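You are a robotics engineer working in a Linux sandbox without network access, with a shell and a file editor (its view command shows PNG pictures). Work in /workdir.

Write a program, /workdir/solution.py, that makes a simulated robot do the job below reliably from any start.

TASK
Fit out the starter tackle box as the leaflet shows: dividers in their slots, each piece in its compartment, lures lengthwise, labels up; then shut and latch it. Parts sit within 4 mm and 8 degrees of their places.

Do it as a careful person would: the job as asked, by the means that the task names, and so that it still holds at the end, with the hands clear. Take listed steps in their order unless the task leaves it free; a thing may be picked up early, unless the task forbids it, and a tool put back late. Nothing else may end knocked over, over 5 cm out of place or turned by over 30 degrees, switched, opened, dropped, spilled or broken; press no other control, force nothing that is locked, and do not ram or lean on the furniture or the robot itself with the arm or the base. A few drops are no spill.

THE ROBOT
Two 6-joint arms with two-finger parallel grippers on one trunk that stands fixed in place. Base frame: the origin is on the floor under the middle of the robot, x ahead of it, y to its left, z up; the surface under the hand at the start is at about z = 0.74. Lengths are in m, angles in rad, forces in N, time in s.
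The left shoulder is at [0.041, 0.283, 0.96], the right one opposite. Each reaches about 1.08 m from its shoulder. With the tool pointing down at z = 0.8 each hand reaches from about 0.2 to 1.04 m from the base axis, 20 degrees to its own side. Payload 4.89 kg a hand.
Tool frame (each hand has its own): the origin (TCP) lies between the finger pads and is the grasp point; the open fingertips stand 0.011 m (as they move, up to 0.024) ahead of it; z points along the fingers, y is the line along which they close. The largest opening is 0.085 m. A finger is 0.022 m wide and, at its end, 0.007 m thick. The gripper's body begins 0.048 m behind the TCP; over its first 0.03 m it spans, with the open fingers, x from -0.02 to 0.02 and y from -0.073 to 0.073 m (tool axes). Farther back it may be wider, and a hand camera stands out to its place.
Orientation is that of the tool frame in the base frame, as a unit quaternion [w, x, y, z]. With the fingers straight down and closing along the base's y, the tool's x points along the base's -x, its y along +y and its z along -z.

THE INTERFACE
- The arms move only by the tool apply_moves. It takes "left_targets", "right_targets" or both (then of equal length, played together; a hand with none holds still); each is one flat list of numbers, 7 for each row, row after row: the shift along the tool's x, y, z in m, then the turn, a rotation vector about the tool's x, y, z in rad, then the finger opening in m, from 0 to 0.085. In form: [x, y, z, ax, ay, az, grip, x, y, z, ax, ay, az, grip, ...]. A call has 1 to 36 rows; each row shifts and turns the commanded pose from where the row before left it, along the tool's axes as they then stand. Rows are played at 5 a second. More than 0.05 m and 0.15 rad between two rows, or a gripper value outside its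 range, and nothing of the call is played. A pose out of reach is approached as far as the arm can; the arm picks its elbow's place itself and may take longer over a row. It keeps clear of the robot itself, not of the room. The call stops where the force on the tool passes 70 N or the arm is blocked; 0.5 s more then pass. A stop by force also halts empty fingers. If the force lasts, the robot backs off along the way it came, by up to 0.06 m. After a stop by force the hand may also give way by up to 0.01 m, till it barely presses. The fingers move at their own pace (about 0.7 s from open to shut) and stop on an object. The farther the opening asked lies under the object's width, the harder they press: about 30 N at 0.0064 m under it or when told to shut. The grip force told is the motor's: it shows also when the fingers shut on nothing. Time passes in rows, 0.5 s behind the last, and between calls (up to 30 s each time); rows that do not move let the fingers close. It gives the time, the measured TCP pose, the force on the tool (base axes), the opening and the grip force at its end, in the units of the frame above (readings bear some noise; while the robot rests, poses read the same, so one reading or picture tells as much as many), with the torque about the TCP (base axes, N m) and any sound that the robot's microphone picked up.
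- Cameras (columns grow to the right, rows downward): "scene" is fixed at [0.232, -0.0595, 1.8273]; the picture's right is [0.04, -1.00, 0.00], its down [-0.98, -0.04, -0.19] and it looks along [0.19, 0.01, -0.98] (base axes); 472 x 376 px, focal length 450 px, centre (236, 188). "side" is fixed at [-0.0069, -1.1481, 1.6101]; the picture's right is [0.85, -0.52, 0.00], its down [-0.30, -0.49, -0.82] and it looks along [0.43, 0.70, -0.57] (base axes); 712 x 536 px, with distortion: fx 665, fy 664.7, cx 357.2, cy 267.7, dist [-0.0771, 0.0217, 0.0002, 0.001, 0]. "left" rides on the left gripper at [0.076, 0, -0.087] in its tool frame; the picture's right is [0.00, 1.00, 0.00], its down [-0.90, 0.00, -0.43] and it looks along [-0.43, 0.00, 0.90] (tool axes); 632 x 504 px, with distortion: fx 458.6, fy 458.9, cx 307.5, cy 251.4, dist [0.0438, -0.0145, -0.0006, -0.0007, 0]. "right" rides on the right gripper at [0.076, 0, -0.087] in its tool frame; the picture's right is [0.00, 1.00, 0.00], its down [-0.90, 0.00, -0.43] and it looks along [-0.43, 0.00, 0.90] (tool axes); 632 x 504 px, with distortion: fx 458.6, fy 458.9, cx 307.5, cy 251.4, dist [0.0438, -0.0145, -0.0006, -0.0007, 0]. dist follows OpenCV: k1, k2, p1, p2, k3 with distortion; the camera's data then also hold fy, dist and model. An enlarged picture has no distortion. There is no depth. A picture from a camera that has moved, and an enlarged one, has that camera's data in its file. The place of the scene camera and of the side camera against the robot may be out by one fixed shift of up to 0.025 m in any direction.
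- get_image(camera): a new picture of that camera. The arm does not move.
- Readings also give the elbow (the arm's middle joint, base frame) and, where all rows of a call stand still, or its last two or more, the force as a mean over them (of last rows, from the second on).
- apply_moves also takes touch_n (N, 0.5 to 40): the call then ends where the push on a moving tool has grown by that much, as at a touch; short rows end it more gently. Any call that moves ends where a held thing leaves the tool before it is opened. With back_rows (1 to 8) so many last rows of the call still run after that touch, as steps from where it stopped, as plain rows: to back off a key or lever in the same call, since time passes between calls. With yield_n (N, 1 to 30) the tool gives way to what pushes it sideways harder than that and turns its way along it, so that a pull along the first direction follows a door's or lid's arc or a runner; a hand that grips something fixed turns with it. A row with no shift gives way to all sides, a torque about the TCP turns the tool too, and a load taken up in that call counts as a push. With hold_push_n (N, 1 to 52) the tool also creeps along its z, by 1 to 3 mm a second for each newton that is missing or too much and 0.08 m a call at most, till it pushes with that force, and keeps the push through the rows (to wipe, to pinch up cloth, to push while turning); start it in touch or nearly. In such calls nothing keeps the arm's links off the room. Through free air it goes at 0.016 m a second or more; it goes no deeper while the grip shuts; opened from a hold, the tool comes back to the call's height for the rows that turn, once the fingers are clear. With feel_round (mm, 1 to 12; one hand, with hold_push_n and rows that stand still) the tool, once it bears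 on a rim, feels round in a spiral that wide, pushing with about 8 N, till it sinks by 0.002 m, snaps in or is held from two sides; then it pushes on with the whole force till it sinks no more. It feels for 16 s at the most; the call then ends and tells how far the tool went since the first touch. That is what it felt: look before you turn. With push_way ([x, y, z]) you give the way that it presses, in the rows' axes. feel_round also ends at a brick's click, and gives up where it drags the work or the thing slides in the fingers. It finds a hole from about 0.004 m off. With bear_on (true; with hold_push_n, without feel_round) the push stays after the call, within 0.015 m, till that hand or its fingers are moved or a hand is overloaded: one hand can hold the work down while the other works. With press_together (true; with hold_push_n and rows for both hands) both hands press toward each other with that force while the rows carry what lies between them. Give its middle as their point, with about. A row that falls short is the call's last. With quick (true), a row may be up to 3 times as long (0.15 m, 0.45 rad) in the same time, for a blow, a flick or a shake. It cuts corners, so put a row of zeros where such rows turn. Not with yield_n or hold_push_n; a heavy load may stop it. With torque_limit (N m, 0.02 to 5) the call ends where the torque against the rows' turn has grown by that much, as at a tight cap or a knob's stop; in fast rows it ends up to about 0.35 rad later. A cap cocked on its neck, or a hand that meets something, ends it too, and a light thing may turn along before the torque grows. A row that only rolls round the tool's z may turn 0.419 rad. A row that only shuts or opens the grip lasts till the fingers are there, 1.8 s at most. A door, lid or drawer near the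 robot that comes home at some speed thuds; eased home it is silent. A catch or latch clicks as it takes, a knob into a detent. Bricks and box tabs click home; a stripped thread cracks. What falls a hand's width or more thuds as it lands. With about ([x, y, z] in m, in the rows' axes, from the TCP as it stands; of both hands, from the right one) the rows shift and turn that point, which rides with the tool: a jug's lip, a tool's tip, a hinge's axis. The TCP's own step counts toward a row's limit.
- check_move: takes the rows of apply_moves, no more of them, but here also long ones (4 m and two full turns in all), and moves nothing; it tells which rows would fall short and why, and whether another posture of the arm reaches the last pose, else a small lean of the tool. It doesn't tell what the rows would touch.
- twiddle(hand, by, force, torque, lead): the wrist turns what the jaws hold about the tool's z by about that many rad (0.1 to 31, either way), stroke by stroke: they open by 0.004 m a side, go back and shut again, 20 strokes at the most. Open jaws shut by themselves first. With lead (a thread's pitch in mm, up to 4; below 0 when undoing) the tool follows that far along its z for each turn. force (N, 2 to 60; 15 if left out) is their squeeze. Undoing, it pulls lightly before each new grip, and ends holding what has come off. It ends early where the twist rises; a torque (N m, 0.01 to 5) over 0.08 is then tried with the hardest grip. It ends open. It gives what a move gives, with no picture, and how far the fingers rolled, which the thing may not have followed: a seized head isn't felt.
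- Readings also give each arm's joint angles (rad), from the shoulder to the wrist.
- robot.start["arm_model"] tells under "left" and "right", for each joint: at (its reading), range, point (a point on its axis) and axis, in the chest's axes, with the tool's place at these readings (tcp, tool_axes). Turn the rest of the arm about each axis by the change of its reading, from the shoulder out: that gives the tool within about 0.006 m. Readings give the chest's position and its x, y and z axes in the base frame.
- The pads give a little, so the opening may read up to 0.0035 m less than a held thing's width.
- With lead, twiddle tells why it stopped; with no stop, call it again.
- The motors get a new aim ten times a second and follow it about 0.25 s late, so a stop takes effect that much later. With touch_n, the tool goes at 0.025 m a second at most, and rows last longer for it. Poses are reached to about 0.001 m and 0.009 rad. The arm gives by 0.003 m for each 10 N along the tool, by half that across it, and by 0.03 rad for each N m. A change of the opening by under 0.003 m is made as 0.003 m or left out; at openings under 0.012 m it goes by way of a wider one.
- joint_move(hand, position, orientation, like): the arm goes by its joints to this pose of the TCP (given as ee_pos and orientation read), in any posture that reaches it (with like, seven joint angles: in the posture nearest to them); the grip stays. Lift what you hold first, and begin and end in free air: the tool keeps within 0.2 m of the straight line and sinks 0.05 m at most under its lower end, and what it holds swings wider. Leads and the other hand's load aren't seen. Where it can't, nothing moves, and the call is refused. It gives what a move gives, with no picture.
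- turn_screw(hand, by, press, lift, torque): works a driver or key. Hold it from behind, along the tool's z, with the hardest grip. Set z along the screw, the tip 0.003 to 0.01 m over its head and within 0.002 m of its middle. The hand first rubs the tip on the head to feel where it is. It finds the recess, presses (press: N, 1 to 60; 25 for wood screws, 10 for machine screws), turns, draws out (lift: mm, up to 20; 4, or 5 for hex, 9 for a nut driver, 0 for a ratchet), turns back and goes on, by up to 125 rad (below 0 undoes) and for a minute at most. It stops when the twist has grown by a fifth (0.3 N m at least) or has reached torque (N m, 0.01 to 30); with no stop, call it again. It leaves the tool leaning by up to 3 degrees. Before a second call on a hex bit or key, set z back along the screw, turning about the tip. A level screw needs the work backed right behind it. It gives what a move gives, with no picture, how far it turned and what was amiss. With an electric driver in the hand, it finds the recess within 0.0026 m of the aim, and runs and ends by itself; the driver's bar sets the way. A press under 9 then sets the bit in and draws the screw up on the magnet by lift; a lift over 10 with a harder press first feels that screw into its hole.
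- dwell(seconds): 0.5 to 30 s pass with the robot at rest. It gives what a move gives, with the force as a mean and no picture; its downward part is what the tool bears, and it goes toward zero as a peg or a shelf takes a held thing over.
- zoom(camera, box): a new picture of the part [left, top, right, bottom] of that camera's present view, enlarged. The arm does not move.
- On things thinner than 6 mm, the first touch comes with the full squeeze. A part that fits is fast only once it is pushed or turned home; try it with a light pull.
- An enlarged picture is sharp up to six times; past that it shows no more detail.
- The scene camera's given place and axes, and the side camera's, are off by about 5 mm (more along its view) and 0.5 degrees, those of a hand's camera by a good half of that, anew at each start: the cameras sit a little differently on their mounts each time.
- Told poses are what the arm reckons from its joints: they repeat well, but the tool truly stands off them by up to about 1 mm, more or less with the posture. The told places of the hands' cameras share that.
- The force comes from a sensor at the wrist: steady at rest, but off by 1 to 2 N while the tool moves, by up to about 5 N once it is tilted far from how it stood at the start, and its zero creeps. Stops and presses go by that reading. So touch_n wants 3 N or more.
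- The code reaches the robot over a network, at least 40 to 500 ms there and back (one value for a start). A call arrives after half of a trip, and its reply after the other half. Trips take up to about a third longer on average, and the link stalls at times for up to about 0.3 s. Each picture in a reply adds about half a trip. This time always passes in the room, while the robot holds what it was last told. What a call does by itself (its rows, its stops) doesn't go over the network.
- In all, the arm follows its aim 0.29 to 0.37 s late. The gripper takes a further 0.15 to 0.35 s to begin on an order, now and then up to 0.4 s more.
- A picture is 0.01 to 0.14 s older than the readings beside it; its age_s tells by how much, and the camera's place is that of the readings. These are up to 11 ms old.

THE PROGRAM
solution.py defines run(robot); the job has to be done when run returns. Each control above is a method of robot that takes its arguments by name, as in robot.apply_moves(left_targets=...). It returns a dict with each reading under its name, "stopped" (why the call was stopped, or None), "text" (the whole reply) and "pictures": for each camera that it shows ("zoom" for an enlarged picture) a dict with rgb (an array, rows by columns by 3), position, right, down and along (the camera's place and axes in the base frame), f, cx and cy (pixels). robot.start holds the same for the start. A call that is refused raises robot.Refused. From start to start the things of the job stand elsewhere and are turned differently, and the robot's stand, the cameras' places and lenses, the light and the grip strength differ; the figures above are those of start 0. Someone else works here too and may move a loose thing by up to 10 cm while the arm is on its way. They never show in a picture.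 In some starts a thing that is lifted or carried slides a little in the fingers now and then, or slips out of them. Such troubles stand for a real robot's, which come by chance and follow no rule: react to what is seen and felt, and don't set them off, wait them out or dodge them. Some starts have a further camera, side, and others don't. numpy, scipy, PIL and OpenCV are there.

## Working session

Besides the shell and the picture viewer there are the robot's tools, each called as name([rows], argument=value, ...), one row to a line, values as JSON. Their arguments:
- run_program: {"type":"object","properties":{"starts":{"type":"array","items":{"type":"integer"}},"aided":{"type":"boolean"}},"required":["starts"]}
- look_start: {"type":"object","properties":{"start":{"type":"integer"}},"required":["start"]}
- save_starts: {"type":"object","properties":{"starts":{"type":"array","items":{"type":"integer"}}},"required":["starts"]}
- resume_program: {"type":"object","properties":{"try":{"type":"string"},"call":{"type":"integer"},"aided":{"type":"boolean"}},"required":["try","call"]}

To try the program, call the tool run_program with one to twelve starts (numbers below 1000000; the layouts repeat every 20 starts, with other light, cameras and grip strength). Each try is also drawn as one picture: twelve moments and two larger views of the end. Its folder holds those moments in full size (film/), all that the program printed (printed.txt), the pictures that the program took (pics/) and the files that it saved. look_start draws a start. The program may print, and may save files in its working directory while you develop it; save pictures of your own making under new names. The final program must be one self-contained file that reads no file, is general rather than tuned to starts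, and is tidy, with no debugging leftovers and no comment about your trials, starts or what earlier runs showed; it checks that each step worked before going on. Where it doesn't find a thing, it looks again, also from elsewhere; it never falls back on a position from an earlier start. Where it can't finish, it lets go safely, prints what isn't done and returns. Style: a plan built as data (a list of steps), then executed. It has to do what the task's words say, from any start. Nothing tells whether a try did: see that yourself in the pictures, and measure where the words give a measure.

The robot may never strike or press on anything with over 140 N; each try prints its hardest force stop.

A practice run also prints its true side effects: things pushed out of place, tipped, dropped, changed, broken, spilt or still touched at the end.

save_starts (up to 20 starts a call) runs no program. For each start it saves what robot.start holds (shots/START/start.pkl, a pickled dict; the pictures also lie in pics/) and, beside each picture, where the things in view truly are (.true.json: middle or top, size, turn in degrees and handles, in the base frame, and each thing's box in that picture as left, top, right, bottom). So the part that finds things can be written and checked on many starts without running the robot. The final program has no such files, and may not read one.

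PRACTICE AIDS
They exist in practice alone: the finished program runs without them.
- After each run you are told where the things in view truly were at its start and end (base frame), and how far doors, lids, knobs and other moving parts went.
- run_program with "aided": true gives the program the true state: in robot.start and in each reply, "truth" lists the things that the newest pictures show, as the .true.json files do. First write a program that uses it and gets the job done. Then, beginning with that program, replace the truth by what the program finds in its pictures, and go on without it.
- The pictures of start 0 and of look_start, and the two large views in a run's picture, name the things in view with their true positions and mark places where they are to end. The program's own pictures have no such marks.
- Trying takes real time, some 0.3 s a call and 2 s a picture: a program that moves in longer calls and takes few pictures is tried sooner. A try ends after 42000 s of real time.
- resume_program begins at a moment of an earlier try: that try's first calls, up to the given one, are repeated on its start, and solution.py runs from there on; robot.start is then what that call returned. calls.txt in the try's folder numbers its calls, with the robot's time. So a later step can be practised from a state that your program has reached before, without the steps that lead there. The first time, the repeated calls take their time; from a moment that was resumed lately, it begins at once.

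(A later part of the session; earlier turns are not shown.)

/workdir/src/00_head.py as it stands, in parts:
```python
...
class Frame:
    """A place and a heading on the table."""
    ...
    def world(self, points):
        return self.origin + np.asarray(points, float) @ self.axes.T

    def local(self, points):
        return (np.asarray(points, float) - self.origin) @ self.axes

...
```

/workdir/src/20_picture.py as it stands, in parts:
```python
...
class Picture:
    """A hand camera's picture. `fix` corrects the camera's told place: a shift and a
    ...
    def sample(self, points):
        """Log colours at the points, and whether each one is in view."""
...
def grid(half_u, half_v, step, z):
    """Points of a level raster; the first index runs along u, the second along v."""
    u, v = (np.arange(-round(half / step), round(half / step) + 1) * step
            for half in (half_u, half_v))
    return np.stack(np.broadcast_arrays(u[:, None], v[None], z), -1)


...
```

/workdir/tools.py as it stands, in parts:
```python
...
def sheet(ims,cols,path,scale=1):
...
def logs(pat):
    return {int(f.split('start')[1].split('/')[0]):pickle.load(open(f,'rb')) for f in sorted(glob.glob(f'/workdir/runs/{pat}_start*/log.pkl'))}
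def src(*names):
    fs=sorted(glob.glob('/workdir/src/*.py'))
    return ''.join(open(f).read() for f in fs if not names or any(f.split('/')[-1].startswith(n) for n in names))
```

run_program(starts=[40,41,42,43,44,45,46,47,48,49], aided=true)

```text
start 40: the program ran to its end; ended at 9 s after 12 calls; force stops 0; side effects: none; picture: runs/012_start40/film.png
truly, at the start (base frame, m): starter tackle box middle [0.495, -0.094, 0.76], turned -110.0 degrees; divider middle [0.53, 0.255, 0.762], turned -90.0 degrees; divider middle [0.53, 0.221, 0.762], turned -90.0 degrees; divider middle [0.53, 0.187, 0.762], turned -90.0 degrees; divider middle [0.53, 0.153, 0.762], turned -90.0 degrees; divider middle [0.53, 0.119, 0.762], turned -90.0 degrees; divider middle [0.53, 0.085, 0.762], turned -90.0 degrees; leader spool middle [0.417, 0.203, 0.749], turned 67.0 degrees; popper middle [0.588, -0.505, 0.749], turned 14.0 degrees; split shot tin middle [0.385, 0.097, 0.75], turned -139.0 degrees; bead jar middle [0.615, 0.186, 0.754], turned -73.0 degrees; bobber middle [0.614, -0.281, 0.756], turned -121.0 degrees; crankbait middle [0.452, -0.296, 0.748], turned 112.0 degrees; crankbait middle [0.313, -0.195, 0.748], turned -27.0 degrees; cannonball sinker middle [0.465, -0.431, 0.753], turned -106.0 degrees; hook tin middle [0.305, 0.007, 0.75], turned -106.0 degrees
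truly, at the end (base frame, m): starter tackle box middle [0.495, -0.094, 0.76], turned -110.0 degrees; divider middle [0.53, 0.255, 0.762], turned -90.0 degrees; divider middle [0.53, 0.221, 0.762], turned -90.0 degrees; divider middle [0.53, 0.187, 0.762], turned -90.0 degrees; divider middle [0.53, 0.153, 0.762], turned -90.0 degrees; divider middle [0.53, 0.119, 0.762], turned -90.0 degrees; divider middle [0.53, 0.085, 0.762], turned -90.0 degrees; leader spool middle [0.417, 0.203, 0.749], turned 67.0 degrees; popper middle [0.588, -0.505, 0.749], turned 14.0 degrees; split shot tin middle [0.385, 0.097, 0.75], turned -139.0 degrees; bead jar middle [0.615, 0.186, 0.754], turned -73.0 degrees; bobber middle [0.614, -0.281, 0.756], turned -121.0 degrees; crankbait middle [0.452, -0.296, 0.748], turned 112.0 degrees; crankbait middle [0.313, -0.195, 0.748], turned -27.0 degrees; cannonball sinker middle [0.465, -0.431, 0.753], turned -106.0 degrees; hook tin middle [0.305, 0.007, 0.75], turned -106.0 degrees

start 41: the program ran to its end; ended at 11 s after 12 calls; force stops 0; side effects: none; picture: runs/012_start41/film.png
truly, at the start (base frame, m): starter tackle box middle [0.661, -0.011, 0.76], turned 4.0 degrees; divider middle [0.554, 0.315, 0.762], turned -58.0 degrees; divider middle [0.572, 0.286, 0.762], turned -58.0 degrees; divider middle [0.59, 0.257, 0.762], turned -58.0 degrees; divider middle [0.608, 0.228, 0.762], turned -58.0 degrees; divider middle [0.626, 0.2, 0.762], turned -58.0 degrees; divider middle [0.644, 0.171, 0.762], turned -58.0 degrees; leader spool middle [0.5, 0.012, 0.749], turned 80.0 degrees; popper middle [0.391, -0.331, 0.749], turned 132.0 degrees; split shot tin middle [0.377, 0.074, 0.75], turned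 -130.0 degrees; bead jar middle [0.322, 0.194, 0.754], turned 3.0 degrees; bobber middle [0.624, -0.285, 0.756], turned 32.0 degrees; crankbait middle [0.394, -0.024, 0.748], turned 174.0 degrees; crankbait middle [0.492, -0.069, 0.748], turned -112.0 degrees; cannonball sinker middle [0.528, -0.388, 0.753], turned 5.0 degrees; hook tin middle [0.427, 0.2, 0.75], turned 143.0 degrees
truly, at the end (base frame, m): starter tackle box middle [0.661, -0.011, 0.76], turned 4.0 degrees; divider middle [0.554, 0.315, 0.762], turned -58.0 degrees; divider middle [0.572, 0.286, 0.762], turned -58.0 degrees; divider middle [0.59, 0.257, 0.762], turned -58.0 degrees; divider middle [0.608, 0.228, 0.762], turned -58.0 degrees; divider middle [0.626, 0.2, 0.762], turned -58.0 degrees; divider middle [0.644, 0.171, 0.762], turned -58.0 degrees; leader spool middle [0.5, 0.012, 0.749], turned 80.0 degrees; popper middle [0.391, -0.331, 0.749], turned 132.0 degrees; split shot tin middle [0.377, 0.074, 0.75], turned -130.0 degrees; bead jar middle [0.322, 0.194, 0.754], turned 3.0 degrees; bobber middle [0.624, -0.285, 0.756], turned 32.0 degrees; crankbait middle [0.394, -0.024, 0.748], turned 174.0 degrees; crankbait middle [0.492, -0.069, 0.748], turned -112.0 degrees; cannonball sinker middle [0.528, -0.388, 0.753], turned 5.0 degrees; hook tin middle [0.427, 0.2, 0.75], turned 143.0 degrees

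start 42: the program ran to its end; ended at 11 s after 12 calls; force stops 0; side effects: none; picture: runs/012_start42/film.png
truly, at the start (base frame, m): starter tackle box middle [0.63, -0.043, 0.76], turned 149.0 degrees; divider middle [0.607, 0.323, 0.762], turned -67.0 degrees; divider middle [0.62, 0.292, 0.762], turned -67.0 degrees; divider middle [0.633, 0.26, 0.762], turned -67.0 degrees; divider middle [0.646, 0.229, 0.762], turned -67.0 degrees; divider middle [0.659, 0.198, 0.762], turned -67.0 degrees; divider middle [0.673, 0.166, 0.762], turned -67.0 degrees; leader spool middle [0.505, 0.289, 0.749], turned 148.0 degrees; popper middle [0.424, -0.368, 0.749], turned 89.0 degrees; split shot tin middle [0.476, 0.15, 0.75], turned 20.0 degrees; bead jar middle [0.439, -0.015, 0.754], turned 52.0 degrees; bobber middle [0.623, -0.246, 0.756], turned -64.0 degrees; crankbait middle [0.792, -0.301, 0.748], turned 79.0 degrees; crankbait middle [0.622, -0.455, 0.748], turned -119.0 degrees; cannonball sinker middle [0.502, -0.281, 0.753], turned -169.0 degrees; hook tin middle [0.858, 0.213, 0.75], turned 55.0 degrees
truly, at the end (base frame, m): starter tackle box middle [0.63, -0.043, 0.76], turned 149.0 degrees; divider middle [0.607, 0.323, 0.762], turned -67.0 degrees; divider middle [0.62, 0.292, 0.762], turned -67.0 degrees; divider middle [0.633, 0.26, 0.762], turned -67.0 degrees; divider middle [0.646, 0.229, 0.762], turned -67.0 degrees; divider middle [0.659, 0.198, 0.762], turned -67.0 degrees; divider middle [0.673, 0.166, 0.762], turned -67.0 degrees; leader spool middle [0.505, 0.289, 0.749], turned 148.0 degrees; popper middle [0.424, -0.368, 0.749], turned 89.0 degrees; split shot tin middle [0.476, 0.15, 0.75], turned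 20.0 degrees; bead jar middle [0.439, -0.015, 0.754], turned 52.0 degrees; bobber middle [0.623, -0.246, 0.756], turned -64.0 degrees; crankbait middle [0.792, -0.301, 0.748], turned 79.0 degrees; crankbait middle [0.622, -0.455, 0.748], turned -119.0 degrees; cannonball sinker middle [0.502, -0.281, 0.753], turned -169.0 degrees; hook tin middle [0.858, 0.213, 0.75], turned 55.0 degrees

start 43: the program ran to its end; ended at 12 s after 12 calls; force stops 0; side effects: none; picture: runs/012_start43/film.png
truly, at the start (base frame, m): starter tackle box middle [0.584, -0.101, 0.76], turned -139.0 degrees; divider middle [0.697, 0.253, 0.762], turned -89.0 degrees; divider middle [0.698, 0.219, 0.762], turned -89.0 degrees; divider middle [0.699, 0.185, 0.762], turned -89.0 degrees; divider middle [0.699, 0.151, 0.762], turned -89.0 degrees; divider middle [0.7, 0.117, 0.762], turned -89.0 degrees; divider middle [0.701, 0.083, 0.762], turned -89.0 degrees; leader spool middle [0.795, 0.177, 0.749], turned 86.0 degrees; popper middle [0.566, -0.285, 0.749], turned 173.0 degrees; split shot tin middle [0.695, 0.314, 0.75], turned 168.0 degrees; bead jar middle [0.531, 0.283, 0.754], turned -19.0 degrees; bobber middle [0.799, -0.016, 0.756], turned -32.0 degrees; crankbait middle [0.701, -0.535, 0.748], turned -73.0 degrees; crankbait middle [0.498, -0.391, 0.748], turned 54.0 degrees; cannonball sinker middle [0.431, -0.37, 0.753], turned -168.0 degrees; hook tin middle [0.511, 0.143, 0.75], turned -140.0 degrees
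truly, at the end (base frame, m): starter tackle box middle [0.584, -0.101, 0.76], turned -139.0 degrees; divider middle [0.697, 0.253, 0.762], turned -89.0 degrees; divider middle [0.698, 0.219, 0.762], turned -89.0 degrees; divider middle [0.699, 0.185, 0.762], turned -89.0 degrees; divider middle [0.699, 0.151, 0.762], turned -89.0 degrees; divider middle [0.7, 0.117, 0.762], turned -89.0 degrees; divider middle [0.701, 0.083, 0.762], turned -89.0 degrees; leader spool middle [0.795, 0.177, 0.749], turned 86.0 degrees; popper middle [0.566, -0.285, 0.749], turned 173.0 degrees; split shot tin middle [0.695, 0.314, 0.75], turned 168.0 degrees; bead jar middle [0.531, 0.283, 0.754], turned -19.0 degrees; bobber middle [0.799, -0.016, 0.756], turned -32.0 degrees; crankbait middle [0.701, -0.535, 0.748], turned -73.0 degrees; crankbait middle [0.498, -0.391, 0.748], turned 54.0 degrees; cannonball sinker middle [0.431, -0.37, 0.753], turned -168.0 degrees; hook tin middle [0.511, 0.143, 0.75], turned -140.0 degrees

start 44: the program ran to its end; ended at 10 s after 12 calls; force stops 0; side effects: none; picture: runs/012_start44/film.png
truly, at the start (base frame, m): starter tackle box middle [0.493, -0.057, 0.76], turned -179.0 degrees; divider middle [0.48, 0.3, 0.762], turned -101.0 degrees; divider middle [0.473, 0.266, 0.762], turned -101.0 degrees; divider middle [0.467, 0.233, 0.762], turned -101.0 degrees; divider middle [0.46, 0.2, 0.762], turned -101.0 degrees; divider middle [0.454, 0.166, 0.762], turned -101.0 degrees; divider middle [0.447, 0.133, 0.762], turned -101.0 degrees; leader spool middle [0.381, 0.393, 0.749], turned -64.0 degrees; popper middle [0.549, -0.394, 0.749], turned -132.0 degrees; split shot tin middle [0.631, 0.412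, 0.75], turned 7.0 degrees; bead jar middle [0.325, 0.234, 0.754], turned 35.0 degrees; bobber middle [0.332, -0.135, 0.756], turned 113.0 degrees; crankbait middle [0.354, -0.219, 0.748], turned -113.0 degrees; crankbait middle [0.303, 0.014, 0.748], turned -155.0 degrees; cannonball sinker middle [0.336, -0.339, 0.753], turned -179.0 degrees; hook tin middle [0.326, 0.146, 0.75], turned 17.0 degrees
truly, at the end (base frame, m): starter tackle box middle [0.493, -0.057, 0.76], turned -179.0 degrees; divider middle [0.48, 0.3, 0.762], turned -101.0 degrees; divider middle [0.473, 0.266, 0.762], turned -101.0 degrees; divider middle [0.467, 0.233, 0.762], turned -101.0 degrees; divider middle [0.46, 0.2, 0.762], turned -101.0 degrees; divider middle [0.454, 0.166, 0.762], turned -101.0 degrees; divider middle [0.447, 0.133, 0.762], turned -101.0 degrees; leader spool middle [0.381, 0.393, 0.749], turned -64.0 degrees; popper middle [0.549, -0.394, 0.749], turned -132.0 degrees; split shot tin middle [0.631, 0.412, 0.75], turned 7.0 degrees; bead jar middle [0.325, 0.234, 0.754], turned 35.0 degrees; bobber middle [0.332, -0.135, 0.756], turned 113.0 degrees; crankbait middle [0.354, -0.219, 0.748], turned -113.0 degrees; crankbait middle [0.303, 0.014, 0.748], turned -155.0 degrees; cannonball sinker middle [0.336, -0.339, 0.753], turned -179.0 degrees; hook tin middle [0.326, 0.146, 0.75], turned 17.0 degrees

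start 45: the program ran to its end; ended at 11 s after 12 calls; force stops 0; side effects: none; picture: runs/012_start45/film.png
truly, at the start (base frame, m): starter tackle box middle [0.642, -0.098, 0.76], turned -12.0 degrees; divider middle [0.737, 0.279, 0.762], turned -103.0 degrees; divider middle [0.73, 0.246, 0.762], turned -103.0 degrees; divider middle [0.722, 0.212, 0.762], turned -103.0 degrees; divider middle [0.715, 0.179, 0.762], turned -103.0 degrees; divider middle [0.708, 0.146, 0.762], turned -103.0 degrees; divider middle [0.7, 0.113, 0.762], turned -103.0 degrees; leader spool middle [0.536, 0.136, 0.749], turned -53.0 degrees; popper middle [0.583, -0.492, 0.749], turned -174.0 degrees; split shot tin middle [0.44, -0.093, 0.75], turned -163.0 degrees; bead jar middle [0.583, 0.257, 0.754], turned -77.0 degrees; bobber middle [0.446, -0.206, 0.756], turned 24.0 degrees; crankbait middle [0.538, -0.307, 0.748], turned 57.0 degrees; crankbait middle [0.451, -0.308, 0.748], turned 76.0 degrees; cannonball sinker middle [0.81, -0.303, 0.753], turned 47.0 degrees; hook tin middle [0.429, 0.123, 0.75], turned -112.0 degrees
truly, at the end (base frame, m): starter tackle box middle [0.642, -0.098, 0.76], turned -12.0 degrees; divider middle [0.737, 0.279, 0.762], turned -103.0 degrees; divider middle [0.73, 0.246, 0.762], turned -103.0 degrees; divider middle [0.722, 0.212, 0.762], turned -103.0 degrees; divider middle [0.715, 0.179, 0.762], turned -103.0 degrees; divider middle [0.708, 0.146, 0.762], turned -103.0 degrees; divider middle [0.7, 0.113, 0.762], turned -103.0 degrees; leader spool middle [0.536, 0.136, 0.749], turned -53.0 degrees; popper middle [0.583, -0.492, 0.749], turned -174.0 degrees; split shot tin middle [0.44, -0.093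, 0.75], turned -163.0 degrees; bead jar middle [0.583, 0.257, 0.754], turned -77.0 degrees; bobber middle [0.446, -0.206, 0.756], turned 24.0 degrees; crankbait middle [0.538, -0.307, 0.748], turned 57.0 degrees; crankbait middle [0.451, -0.308, 0.748], turned 76.0 degrees; cannonball sinker middle [0.81, -0.303, 0.753], turned 47.0 degrees; hook tin middle [0.429, 0.123, 0.75], turned -112.0 degrees

start 46: the program ran to its end; ended at 9 s after 12 calls; force stops 0; side effects: none; picture: runs/012_start46/film.png
truly, at the start (base frame, m): starter tackle box middle [0.516, -0.012, 0.76], turned 17.0 degrees; divider middle [0.594, 0.352, 0.762], turned -94.0 degrees; divider middle [0.592, 0.318, 0.762], turned -94.0 degrees; divider middle [0.59, 0.284, 0.762], turned -94.0 degrees; divider middle [0.588, 0.25, 0.762], turned -94.0 degrees; divider middle [0.586, 0.216, 0.762], turned -94.0 degrees; divider middle [0.584, 0.182, 0.762], turned -94.0 degrees; leader spool middle [0.425, 0.318, 0.749], turned 143.0 degrees; popper middle [0.432, -0.244, 0.749], turned 97.0 degrees; split shot tin middle [0.326, 0.099, 0.75], turned 137.0 degrees; bead jar middle [0.448, 0.169, 0.754], turned -31.0 degrees; bobber middle [0.696, -0.138, 0.756], turned -173.0 degrees; crankbait middle [0.675, -0.291, 0.748], turned 41.0 degrees; crankbait middle [0.341, -0.003, 0.748], turned -106.0 degrees; cannonball sinker middle [0.324, -0.216, 0.753], turned -46.0 degrees; hook tin middle [0.74, 0.112, 0.75], turned 159.0 degrees
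truly, at the end (base frame, m): starter tackle box middle [0.516, -0.012, 0.76], turned 17.0 degrees; divider middle [0.594, 0.352, 0.762], turned -94.0 degrees; divider middle [0.592, 0.318, 0.762], turned -94.0 degrees; divider middle [0.59, 0.284, 0.762], turned -94.0 degrees; divider middle [0.588, 0.25, 0.762], turned -94.0 degrees; divider middle [0.586, 0.216, 0.762], turned -94.0 degrees; divider middle [0.584, 0.182, 0.762], turned -94.0 degrees; leader spool middle [0.425, 0.318, 0.749], turned 143.0 degrees; popper middle [0.432, -0.244, 0.749], turned 97.0 degrees; split shot tin middle [0.326, 0.099, 0.75], turned 137.0 degrees; bead jar middle [0.448, 0.169, 0.754], turned -31.0 degrees; bobber middle [0.696, -0.138, 0.756], turned -173.0 degrees; crankbait middle [0.675, -0.291, 0.748], turned 41.0 degrees; crankbait middle [0.341, -0.003, 0.748], turned -106.0 degrees; cannonball sinker middle [0.324, -0.216, 0.753], turned -46.0 degrees; hook tin middle [0.74, 0.112, 0.75], turned 159.0 degrees

start 47: the program ran to its end; ended at 14 s after 12 calls; force stops 0; side effects: none; picture: runs/012_start47/film.png
truly, at the start (base frame, m): starter tackle box middle [0.582, -0.009, 0.76], turned -49.0 degrees; divider middle [0.796, 0.288, 0.762], turned -86.0 degrees; divider middle [0.799, 0.254, 0.762], turned -86.0 degrees; divider middle [0.802, 0.22, 0.762], turned -86.0 degrees; divider middle [0.804, 0.186, 0.762], turned -86.0 degrees; divider middle [0.807, 0.152, 0.762], turned -86.0 degrees; divider middle [0.809, 0.118, 0.762], turned -86.0 degrees; leader spool middle [0.461, 0.283, 0.749], turned -138.0 degrees; popper middle [0.521, -0.383, 0.749], turned 36.0 degrees; split shot tin middle [0.691, 0.317, 0.75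], turned -82.0 degrees; bead jar middle [0.607, 0.274, 0.754], turned 137.0 degrees; bobber middle [0.577, -0.301, 0.756], turned -27.0 degrees; crankbait middle [0.79, -0.18, 0.748], turned 3.0 degrees; crankbait middle [0.615, -0.204, 0.748], turned -17.0 degrees; cannonball sinker middle [0.49, -0.191, 0.753], turned 29.0 degrees; hook tin middle [0.521, 0.436, 0.75], turned -152.0 degrees
truly, at the end (base frame, m): starter tackle box middle [0.582, -0.009, 0.76], turned -49.0 degrees; divider middle [0.796, 0.288, 0.762], turned -86.0 degrees; divider middle [0.799, 0.254, 0.762], turned -86.0 degrees; divider middle [0.802, 0.22, 0.762], turned -86.0 degrees; divider middle [0.804, 0.186, 0.762], turned -86.0 degrees; divider middle [0.807, 0.152, 0.762], turned -86.0 degrees; divider middle [0.809, 0.118, 0.762], turned -86.0 degrees; leader spool middle [0.461, 0.283, 0.749], turned -138.0 degrees; popper middle [0.521, -0.383, 0.749], turned 36.0 degrees; split shot tin middle [0.691, 0.317, 0.75], turned -82.0 degrees; bead jar middle [0.607, 0.274, 0.754], turned 137.0 degrees; bobber middle [0.577, -0.301, 0.756], turned -27.0 degrees; crankbait middle [0.79, -0.18, 0.748], turned 3.0 degrees; crankbait middle [0.615, -0.204, 0.748], turned -17.0 degrees; cannonball sinker middle [0.49, -0.191, 0.753], turned 29.0 degrees; hook tin middle [0.521, 0.436, 0.75], turned -152.0 degrees

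start 48: the program ran to its end; ended at 11 s after 12 calls; force stops 0; side effects: none; picture: runs/012_start48/film.png
truly, at the start (base frame, m): starter tackle box middle [0.436, 0.058, 0.76], turned -106.0 degrees; divider middle [0.571, 0.398, 0.762], turned -90.0 degrees; divider middle [0.571, 0.364, 0.762], turned -90.0 degrees; divider middle [0.571, 0.33, 0.762], turned -90.0 degrees; divider middle [0.571, 0.296, 0.762], turned -90.0 degrees; divider middle [0.571, 0.262, 0.762], turned -90.0 degrees; divider middle [0.571, 0.228, 0.762], turned -90.0 degrees; leader spool middle [0.417, 0.328, 0.749], turned 39.0 degrees; popper middle [0.517, -0.164, 0.749], turned 17.0 degrees; split shot tin middle [0.738, 0.303, 0.75], turned 121.0 degrees; bead jar middle [0.679, 0.431, 0.754], turned -138.0 degrees; bobber middle [0.338, -0.154, 0.756], turned 75.0 degrees; crankbait middle [0.726, -0.023, 0.748], turned -175.0 degrees; crankbait middle [0.432, -0.325, 0.748], turned 137.0 degrees; cannonball sinker middle [0.602, -0.34, 0.753], turned -78.0 degrees; hook tin middle [0.565, 0.508, 0.75], turned -136.0 degrees
truly, at the end (base frame, m): starter tackle box middle [0.436, 0.058, 0.76], turned -106.0 degrees; divider middle [0.571, 0.398, 0.762], turned -90.0 degrees; divider middle [0.571, 0.364, 0.762], turned -90.0 degrees; divider middle [0.571, 0.33, 0.762], turned -90.0 degrees; divider middle [0.571, 0.296, 0.762], turned -90.0 degrees; divider middle [0.571, 0.262, 0.762], turned -90.0 degrees; divider middle [0.571, 0.228, 0.762], turned -90.0 degrees; leader spool middle [0.417, 0.328, 0.749], turned 39.0 degrees; popper middle [0.517, -0.164, 0.749], turned 17.0 degrees; split shot tin middle [0.738, 0.303, 0.75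], turned 121.0 degrees; bead jar middle [0.679, 0.431, 0.754], turned -138.0 degrees; bobber middle [0.338, -0.154, 0.756], turned 75.0 degrees; crankbait middle [0.726, -0.023, 0.748], turned -175.0 degrees; crankbait middle [0.432, -0.325, 0.748], turned 137.0 degrees; cannonball sinker middle [0.602, -0.34, 0.753], turned -78.0 degrees; hook tin middle [0.565, 0.508, 0.75], turned -136.0 degrees

start 49: the program ran to its end; ended at 8 s after 12 calls; force stops 0; side effects: none; picture: runs/012_start49/film.png
truly, at the start (base frame, m): starter tackle box middle [0.553, -0.103, 0.76], turned 63.0 degrees; divider middle [0.67, 0.251, 0.762], turned -68.0 degrees; divider middle [0.683, 0.22, 0.762], turned -68.0 degrees; divider middle [0.696, 0.188, 0.762], turned -68.0 degrees; divider middle [0.708, 0.157, 0.762], turned -68.0 degrees; divider middle [0.721, 0.125, 0.762], turned -68.0 degrees; divider middle [0.734, 0.094, 0.762], turned -68.0 degrees; leader spool middle [0.464, 0.223, 0.749], turned 125.0 degrees; popper middle [0.405, -0.389, 0.749], turned -81.0 degrees; split shot tin middle [0.544, 0.174, 0.75], turned 144.0 degrees; bead jar middle [0.494, 0.089, 0.754], turned -70.0 degrees; bobber middle [0.431, -0.282, 0.756], turned 37.0 degrees; crankbait middle [0.481, -0.4, 0.748], turned 86.0 degrees; crankbait middle [0.431, -0.483, 0.748], turned 168.0 degrees; cannonball sinker middle [0.714, -0.46, 0.753], turned -6.0 degrees; hook tin middle [0.549, 0.287, 0.75], turned -43.0 degrees
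truly, at the end (base frame, m): starter tackle box middle [0.553, -0.103, 0.76], turned 63.0 degrees; divider middle [0.67, 0.251, 0.762], turned -68.0 degrees; divider middle [0.683, 0.22, 0.762], turned -68.0 degrees; divider middle [0.696, 0.188, 0.762], turned -68.0 degrees; divider middle [0.708, 0.157, 0.762], turned -68.0 degrees; divider middle [0.721, 0.125, 0.762], turned -68.0 degrees; divider middle [0.734, 0.094, 0.762], turned -68.0 degrees; leader spool middle [0.464, 0.223, 0.749], turned 125.0 degrees; popper middle [0.405, -0.389, 0.749], turned -81.0 degrees; split shot tin middle [0.544, 0.174, 0.75], turned 144.0 degrees; bead jar middle [0.494, 0.089, 0.754], turned -70.0 degrees; bobber middle [0.431, -0.282, 0.756], turned 37.0 degrees; crankbait middle [0.481, -0.4, 0.748], turned 86.0 degrees; crankbait middle [0.431, -0.483, 0.748], turned 168.0 degrees; cannonball sinker middle [0.714, -0.46, 0.753], turned -6.0 degrees; hook tin middle [0.549, 0.287, 0.75], turned -43.0 degrees
```

```bash
cd /workdir && python3 - <<'E'
import tools
L=tools.logs('012')
tools.sheet([e['pic']['rgb'] for s in (41,42) for e in L[s]],4,'v/a.png',.7)
E
```

```text
(no output)
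```

View /workdir/v/a.png

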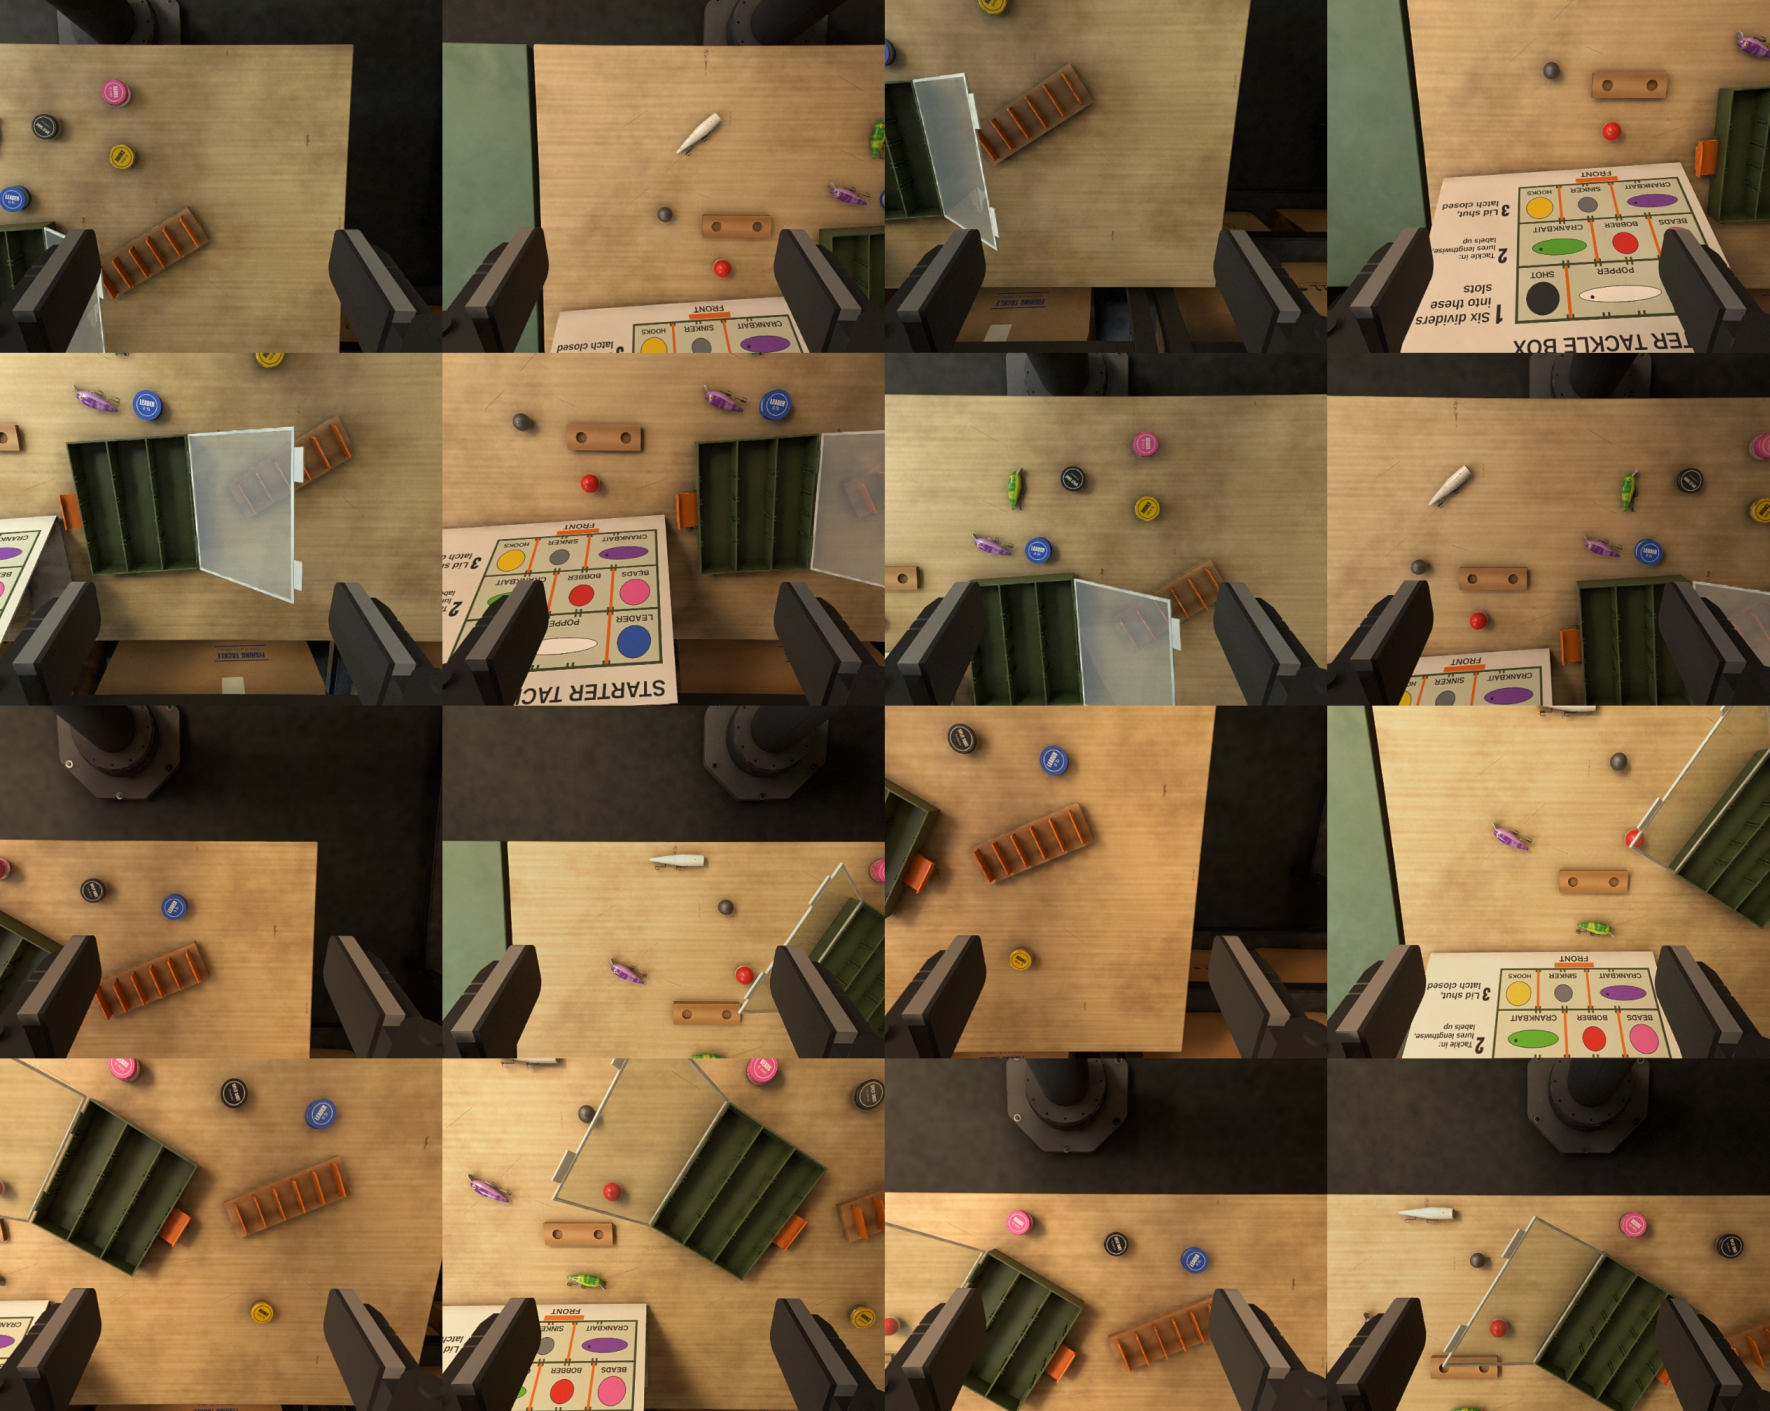

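```bash
cd /workdir && cat > dev/common.py <<'E'
import sys,time; sys.path.insert(0,'/workdir')
import tools; exec(tools.src())
np.set_printoptions(precision=2,suppress=True,linewidth=170)
def named(truth):
    out={}; k=0; c=0
    for t in truth:
        n=t['name']
        if n=='divider': n=f'divider {k}'; k+=1
        elif n=='crankbait': n=('green crankbait','purple crankbait')[c]; c+=1
        elif 'box' in n: n='box'
        elif 'sinker' in n: n='sinker'
        out[n]=t
    return out
def tframe(t): return Frame(*t['centre'][:2],np.radians(t['yaw']))
def surveys():
    for run in ('008','012'):
        for s,L in tools.logs(run).items():
            yield s,[Picture(e['pic'],e['tool'],e['gap']) for e in L if e['name']=='survey'],named(L[0]['truth'])
E
cat > dev/t_col.py <<'E'
exec(open('/workdir/dev/common.py').read())
S={}
for s,P,T in surveys():
    box=tframe(T['box'])
    for p in P:
        lg=p.logs[p.free>0]; a=lg[:,0]-lg[:,1]; b=lg[:,1]-lg[:,2]; l=lg.mean(1)
        m=(a+b>.4)&(a>0)&(a<.5)&(b<.8)&(l>np.percentile(l,95)-.7); ref=np.median(lg[m],0)
        S.setdefault('ref',[]).append([[ref[0]-ref[1],ref[1]-ref[2],ref.mean()]])
        def add(n,pts):
            c,f=p.sample(pts)
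            if f.all():
                d=c.reshape(-1,3)-ref; S.setdefault(n,[]).append(np.c_[d[:,0]-d[:,1],d[:,1]-d[:,2],d.mean(1)])
        for n,t in T.items():
            F=tframe(t)
            if n=='box': add(n,F.world(grid(.09,.07,.01,.03))); add('latch',F.world(grid(.016,.006,.002,.02)+[0,-.112,0])); continue
            u,v,_=box.local(F.origin)
            if abs(u)<.2 and 0<v<.33: continue
            if 'div' in n: add('rack',F.world(grid(.008,.016,.002,.01)))
            elif 'bait' in n or 'pop' in n: add(n,F.world(grid(.014,.002,.001,.012)))
            else: r=t['size'][0]*.22; add(n,F.world(grid(r,r,.002,t['size'][2]*.8)))
        add('table',Frame(.6,.42,0).world(grid(.1,.03,.01,0)))
im=np.full((900,1200,3),255,np.uint8)
col={'ref':(0,0,0),'box':(0,90,0),'latch':(255,120,0),'rack':(150,80,30),'leader spool':(0,0,255),'popper':(0,200,200),'split shot tin':(0,0,0),'bead jar':(255,100,200),'bobber':(255,0,0),'green crankbait':(0,220,0),'purple crankbait':(140,0,200),'sinker':(130,130,130),'hook tin':(220,200,0),'table':(200,170,120)}
for n,v in S.items():
    D=np.concatenate(v); print('%-17s'%n,len(v),'med',np.median(D,0),'p10',np.percentile(D,10,0),'p90',np.percentile(D,90,0))
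    if n!='ref':
        for d in D[np.random.choice(len(D),1200)]: cv2.circle(im,(int(450+d[0]*300),int(500-d[1]*250)),1,col[n],-1)
tools.sheet([im],1,'v/a.png')
E
python3 dev/t_col.py
```

```text
ref               112 med [0.27 0.46 4.91] p10 [0.23 0.4  4.71] p90 [0.34 0.52 5.11]
rack              240 med [ 0.32  0.27 -0.85] p10 [ 0.21  0.12 -1.27] p90 [ 0.55  0.8  -0.44]
split shot tin    46 med [-0.11 -0.27 -0.77] p10 [-0.15 -0.31 -1.26] p90 [-0.05 -0.18 -0.07]
bead jar          27 med [ 0.45 -0.6   0.1 ] p10 [ 0.08 -0.71 -0.03] p90 [ 0.64 -0.42  0.32]
hook tin          45 med [ 0.04  1.17 -0.47] p10 [-0.02  0.63 -0.83] p90 [ 0.09  1.81 -0.17]
table             42 med [0.   0.02 0.03] p10 [-0.02 -0.01 -0.14] p90 [0.04 0.05 0.13]
popper            30 med [-0.12 -0.24  0.28] p10 [-0.23 -0.33  0.04] p90 [-0.05 -0.13  0.42]
sinker            32 med [-0.1  -0.26 -0.54] p10 [-0.16 -0.34 -0.92] p90 [-0.02 -0.12 -0.12]
latch             58 med [ 0.53  0.74 -0.66] p10 [ 0.42  0.27 -1.06] p90 [ 0.59  1.04 -0.23]
bobber            31 med [ 1.12 -0.1  -0.64] p10 [ 0.67 -0.27 -0.98] p90 [ 1.28  0.05 -0.19]
box               24 med [-0.22  0.1  -1.1 ] p10 [-0.25 -0.07 -1.67] p90 [-0.17  0.24 -0.62]
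purple crankbait  44 med [ 0.2  -0.71 -0.07] p10 [ 0.1  -0.99 -0.4 ] p90 [ 0.42 -0.56  0.24]
green crankbait   32 med [-0.31  0.76 -0.24] p10 [-0.64  0.4  -0.7 ] p90 [-0.22  0.94  0.08]
leader spool      31 med [-0.34 -0.74 -0.13] p10 [-0.53 -0.97 -0.44] p90 [-0.2  -0.46  0.25]
```

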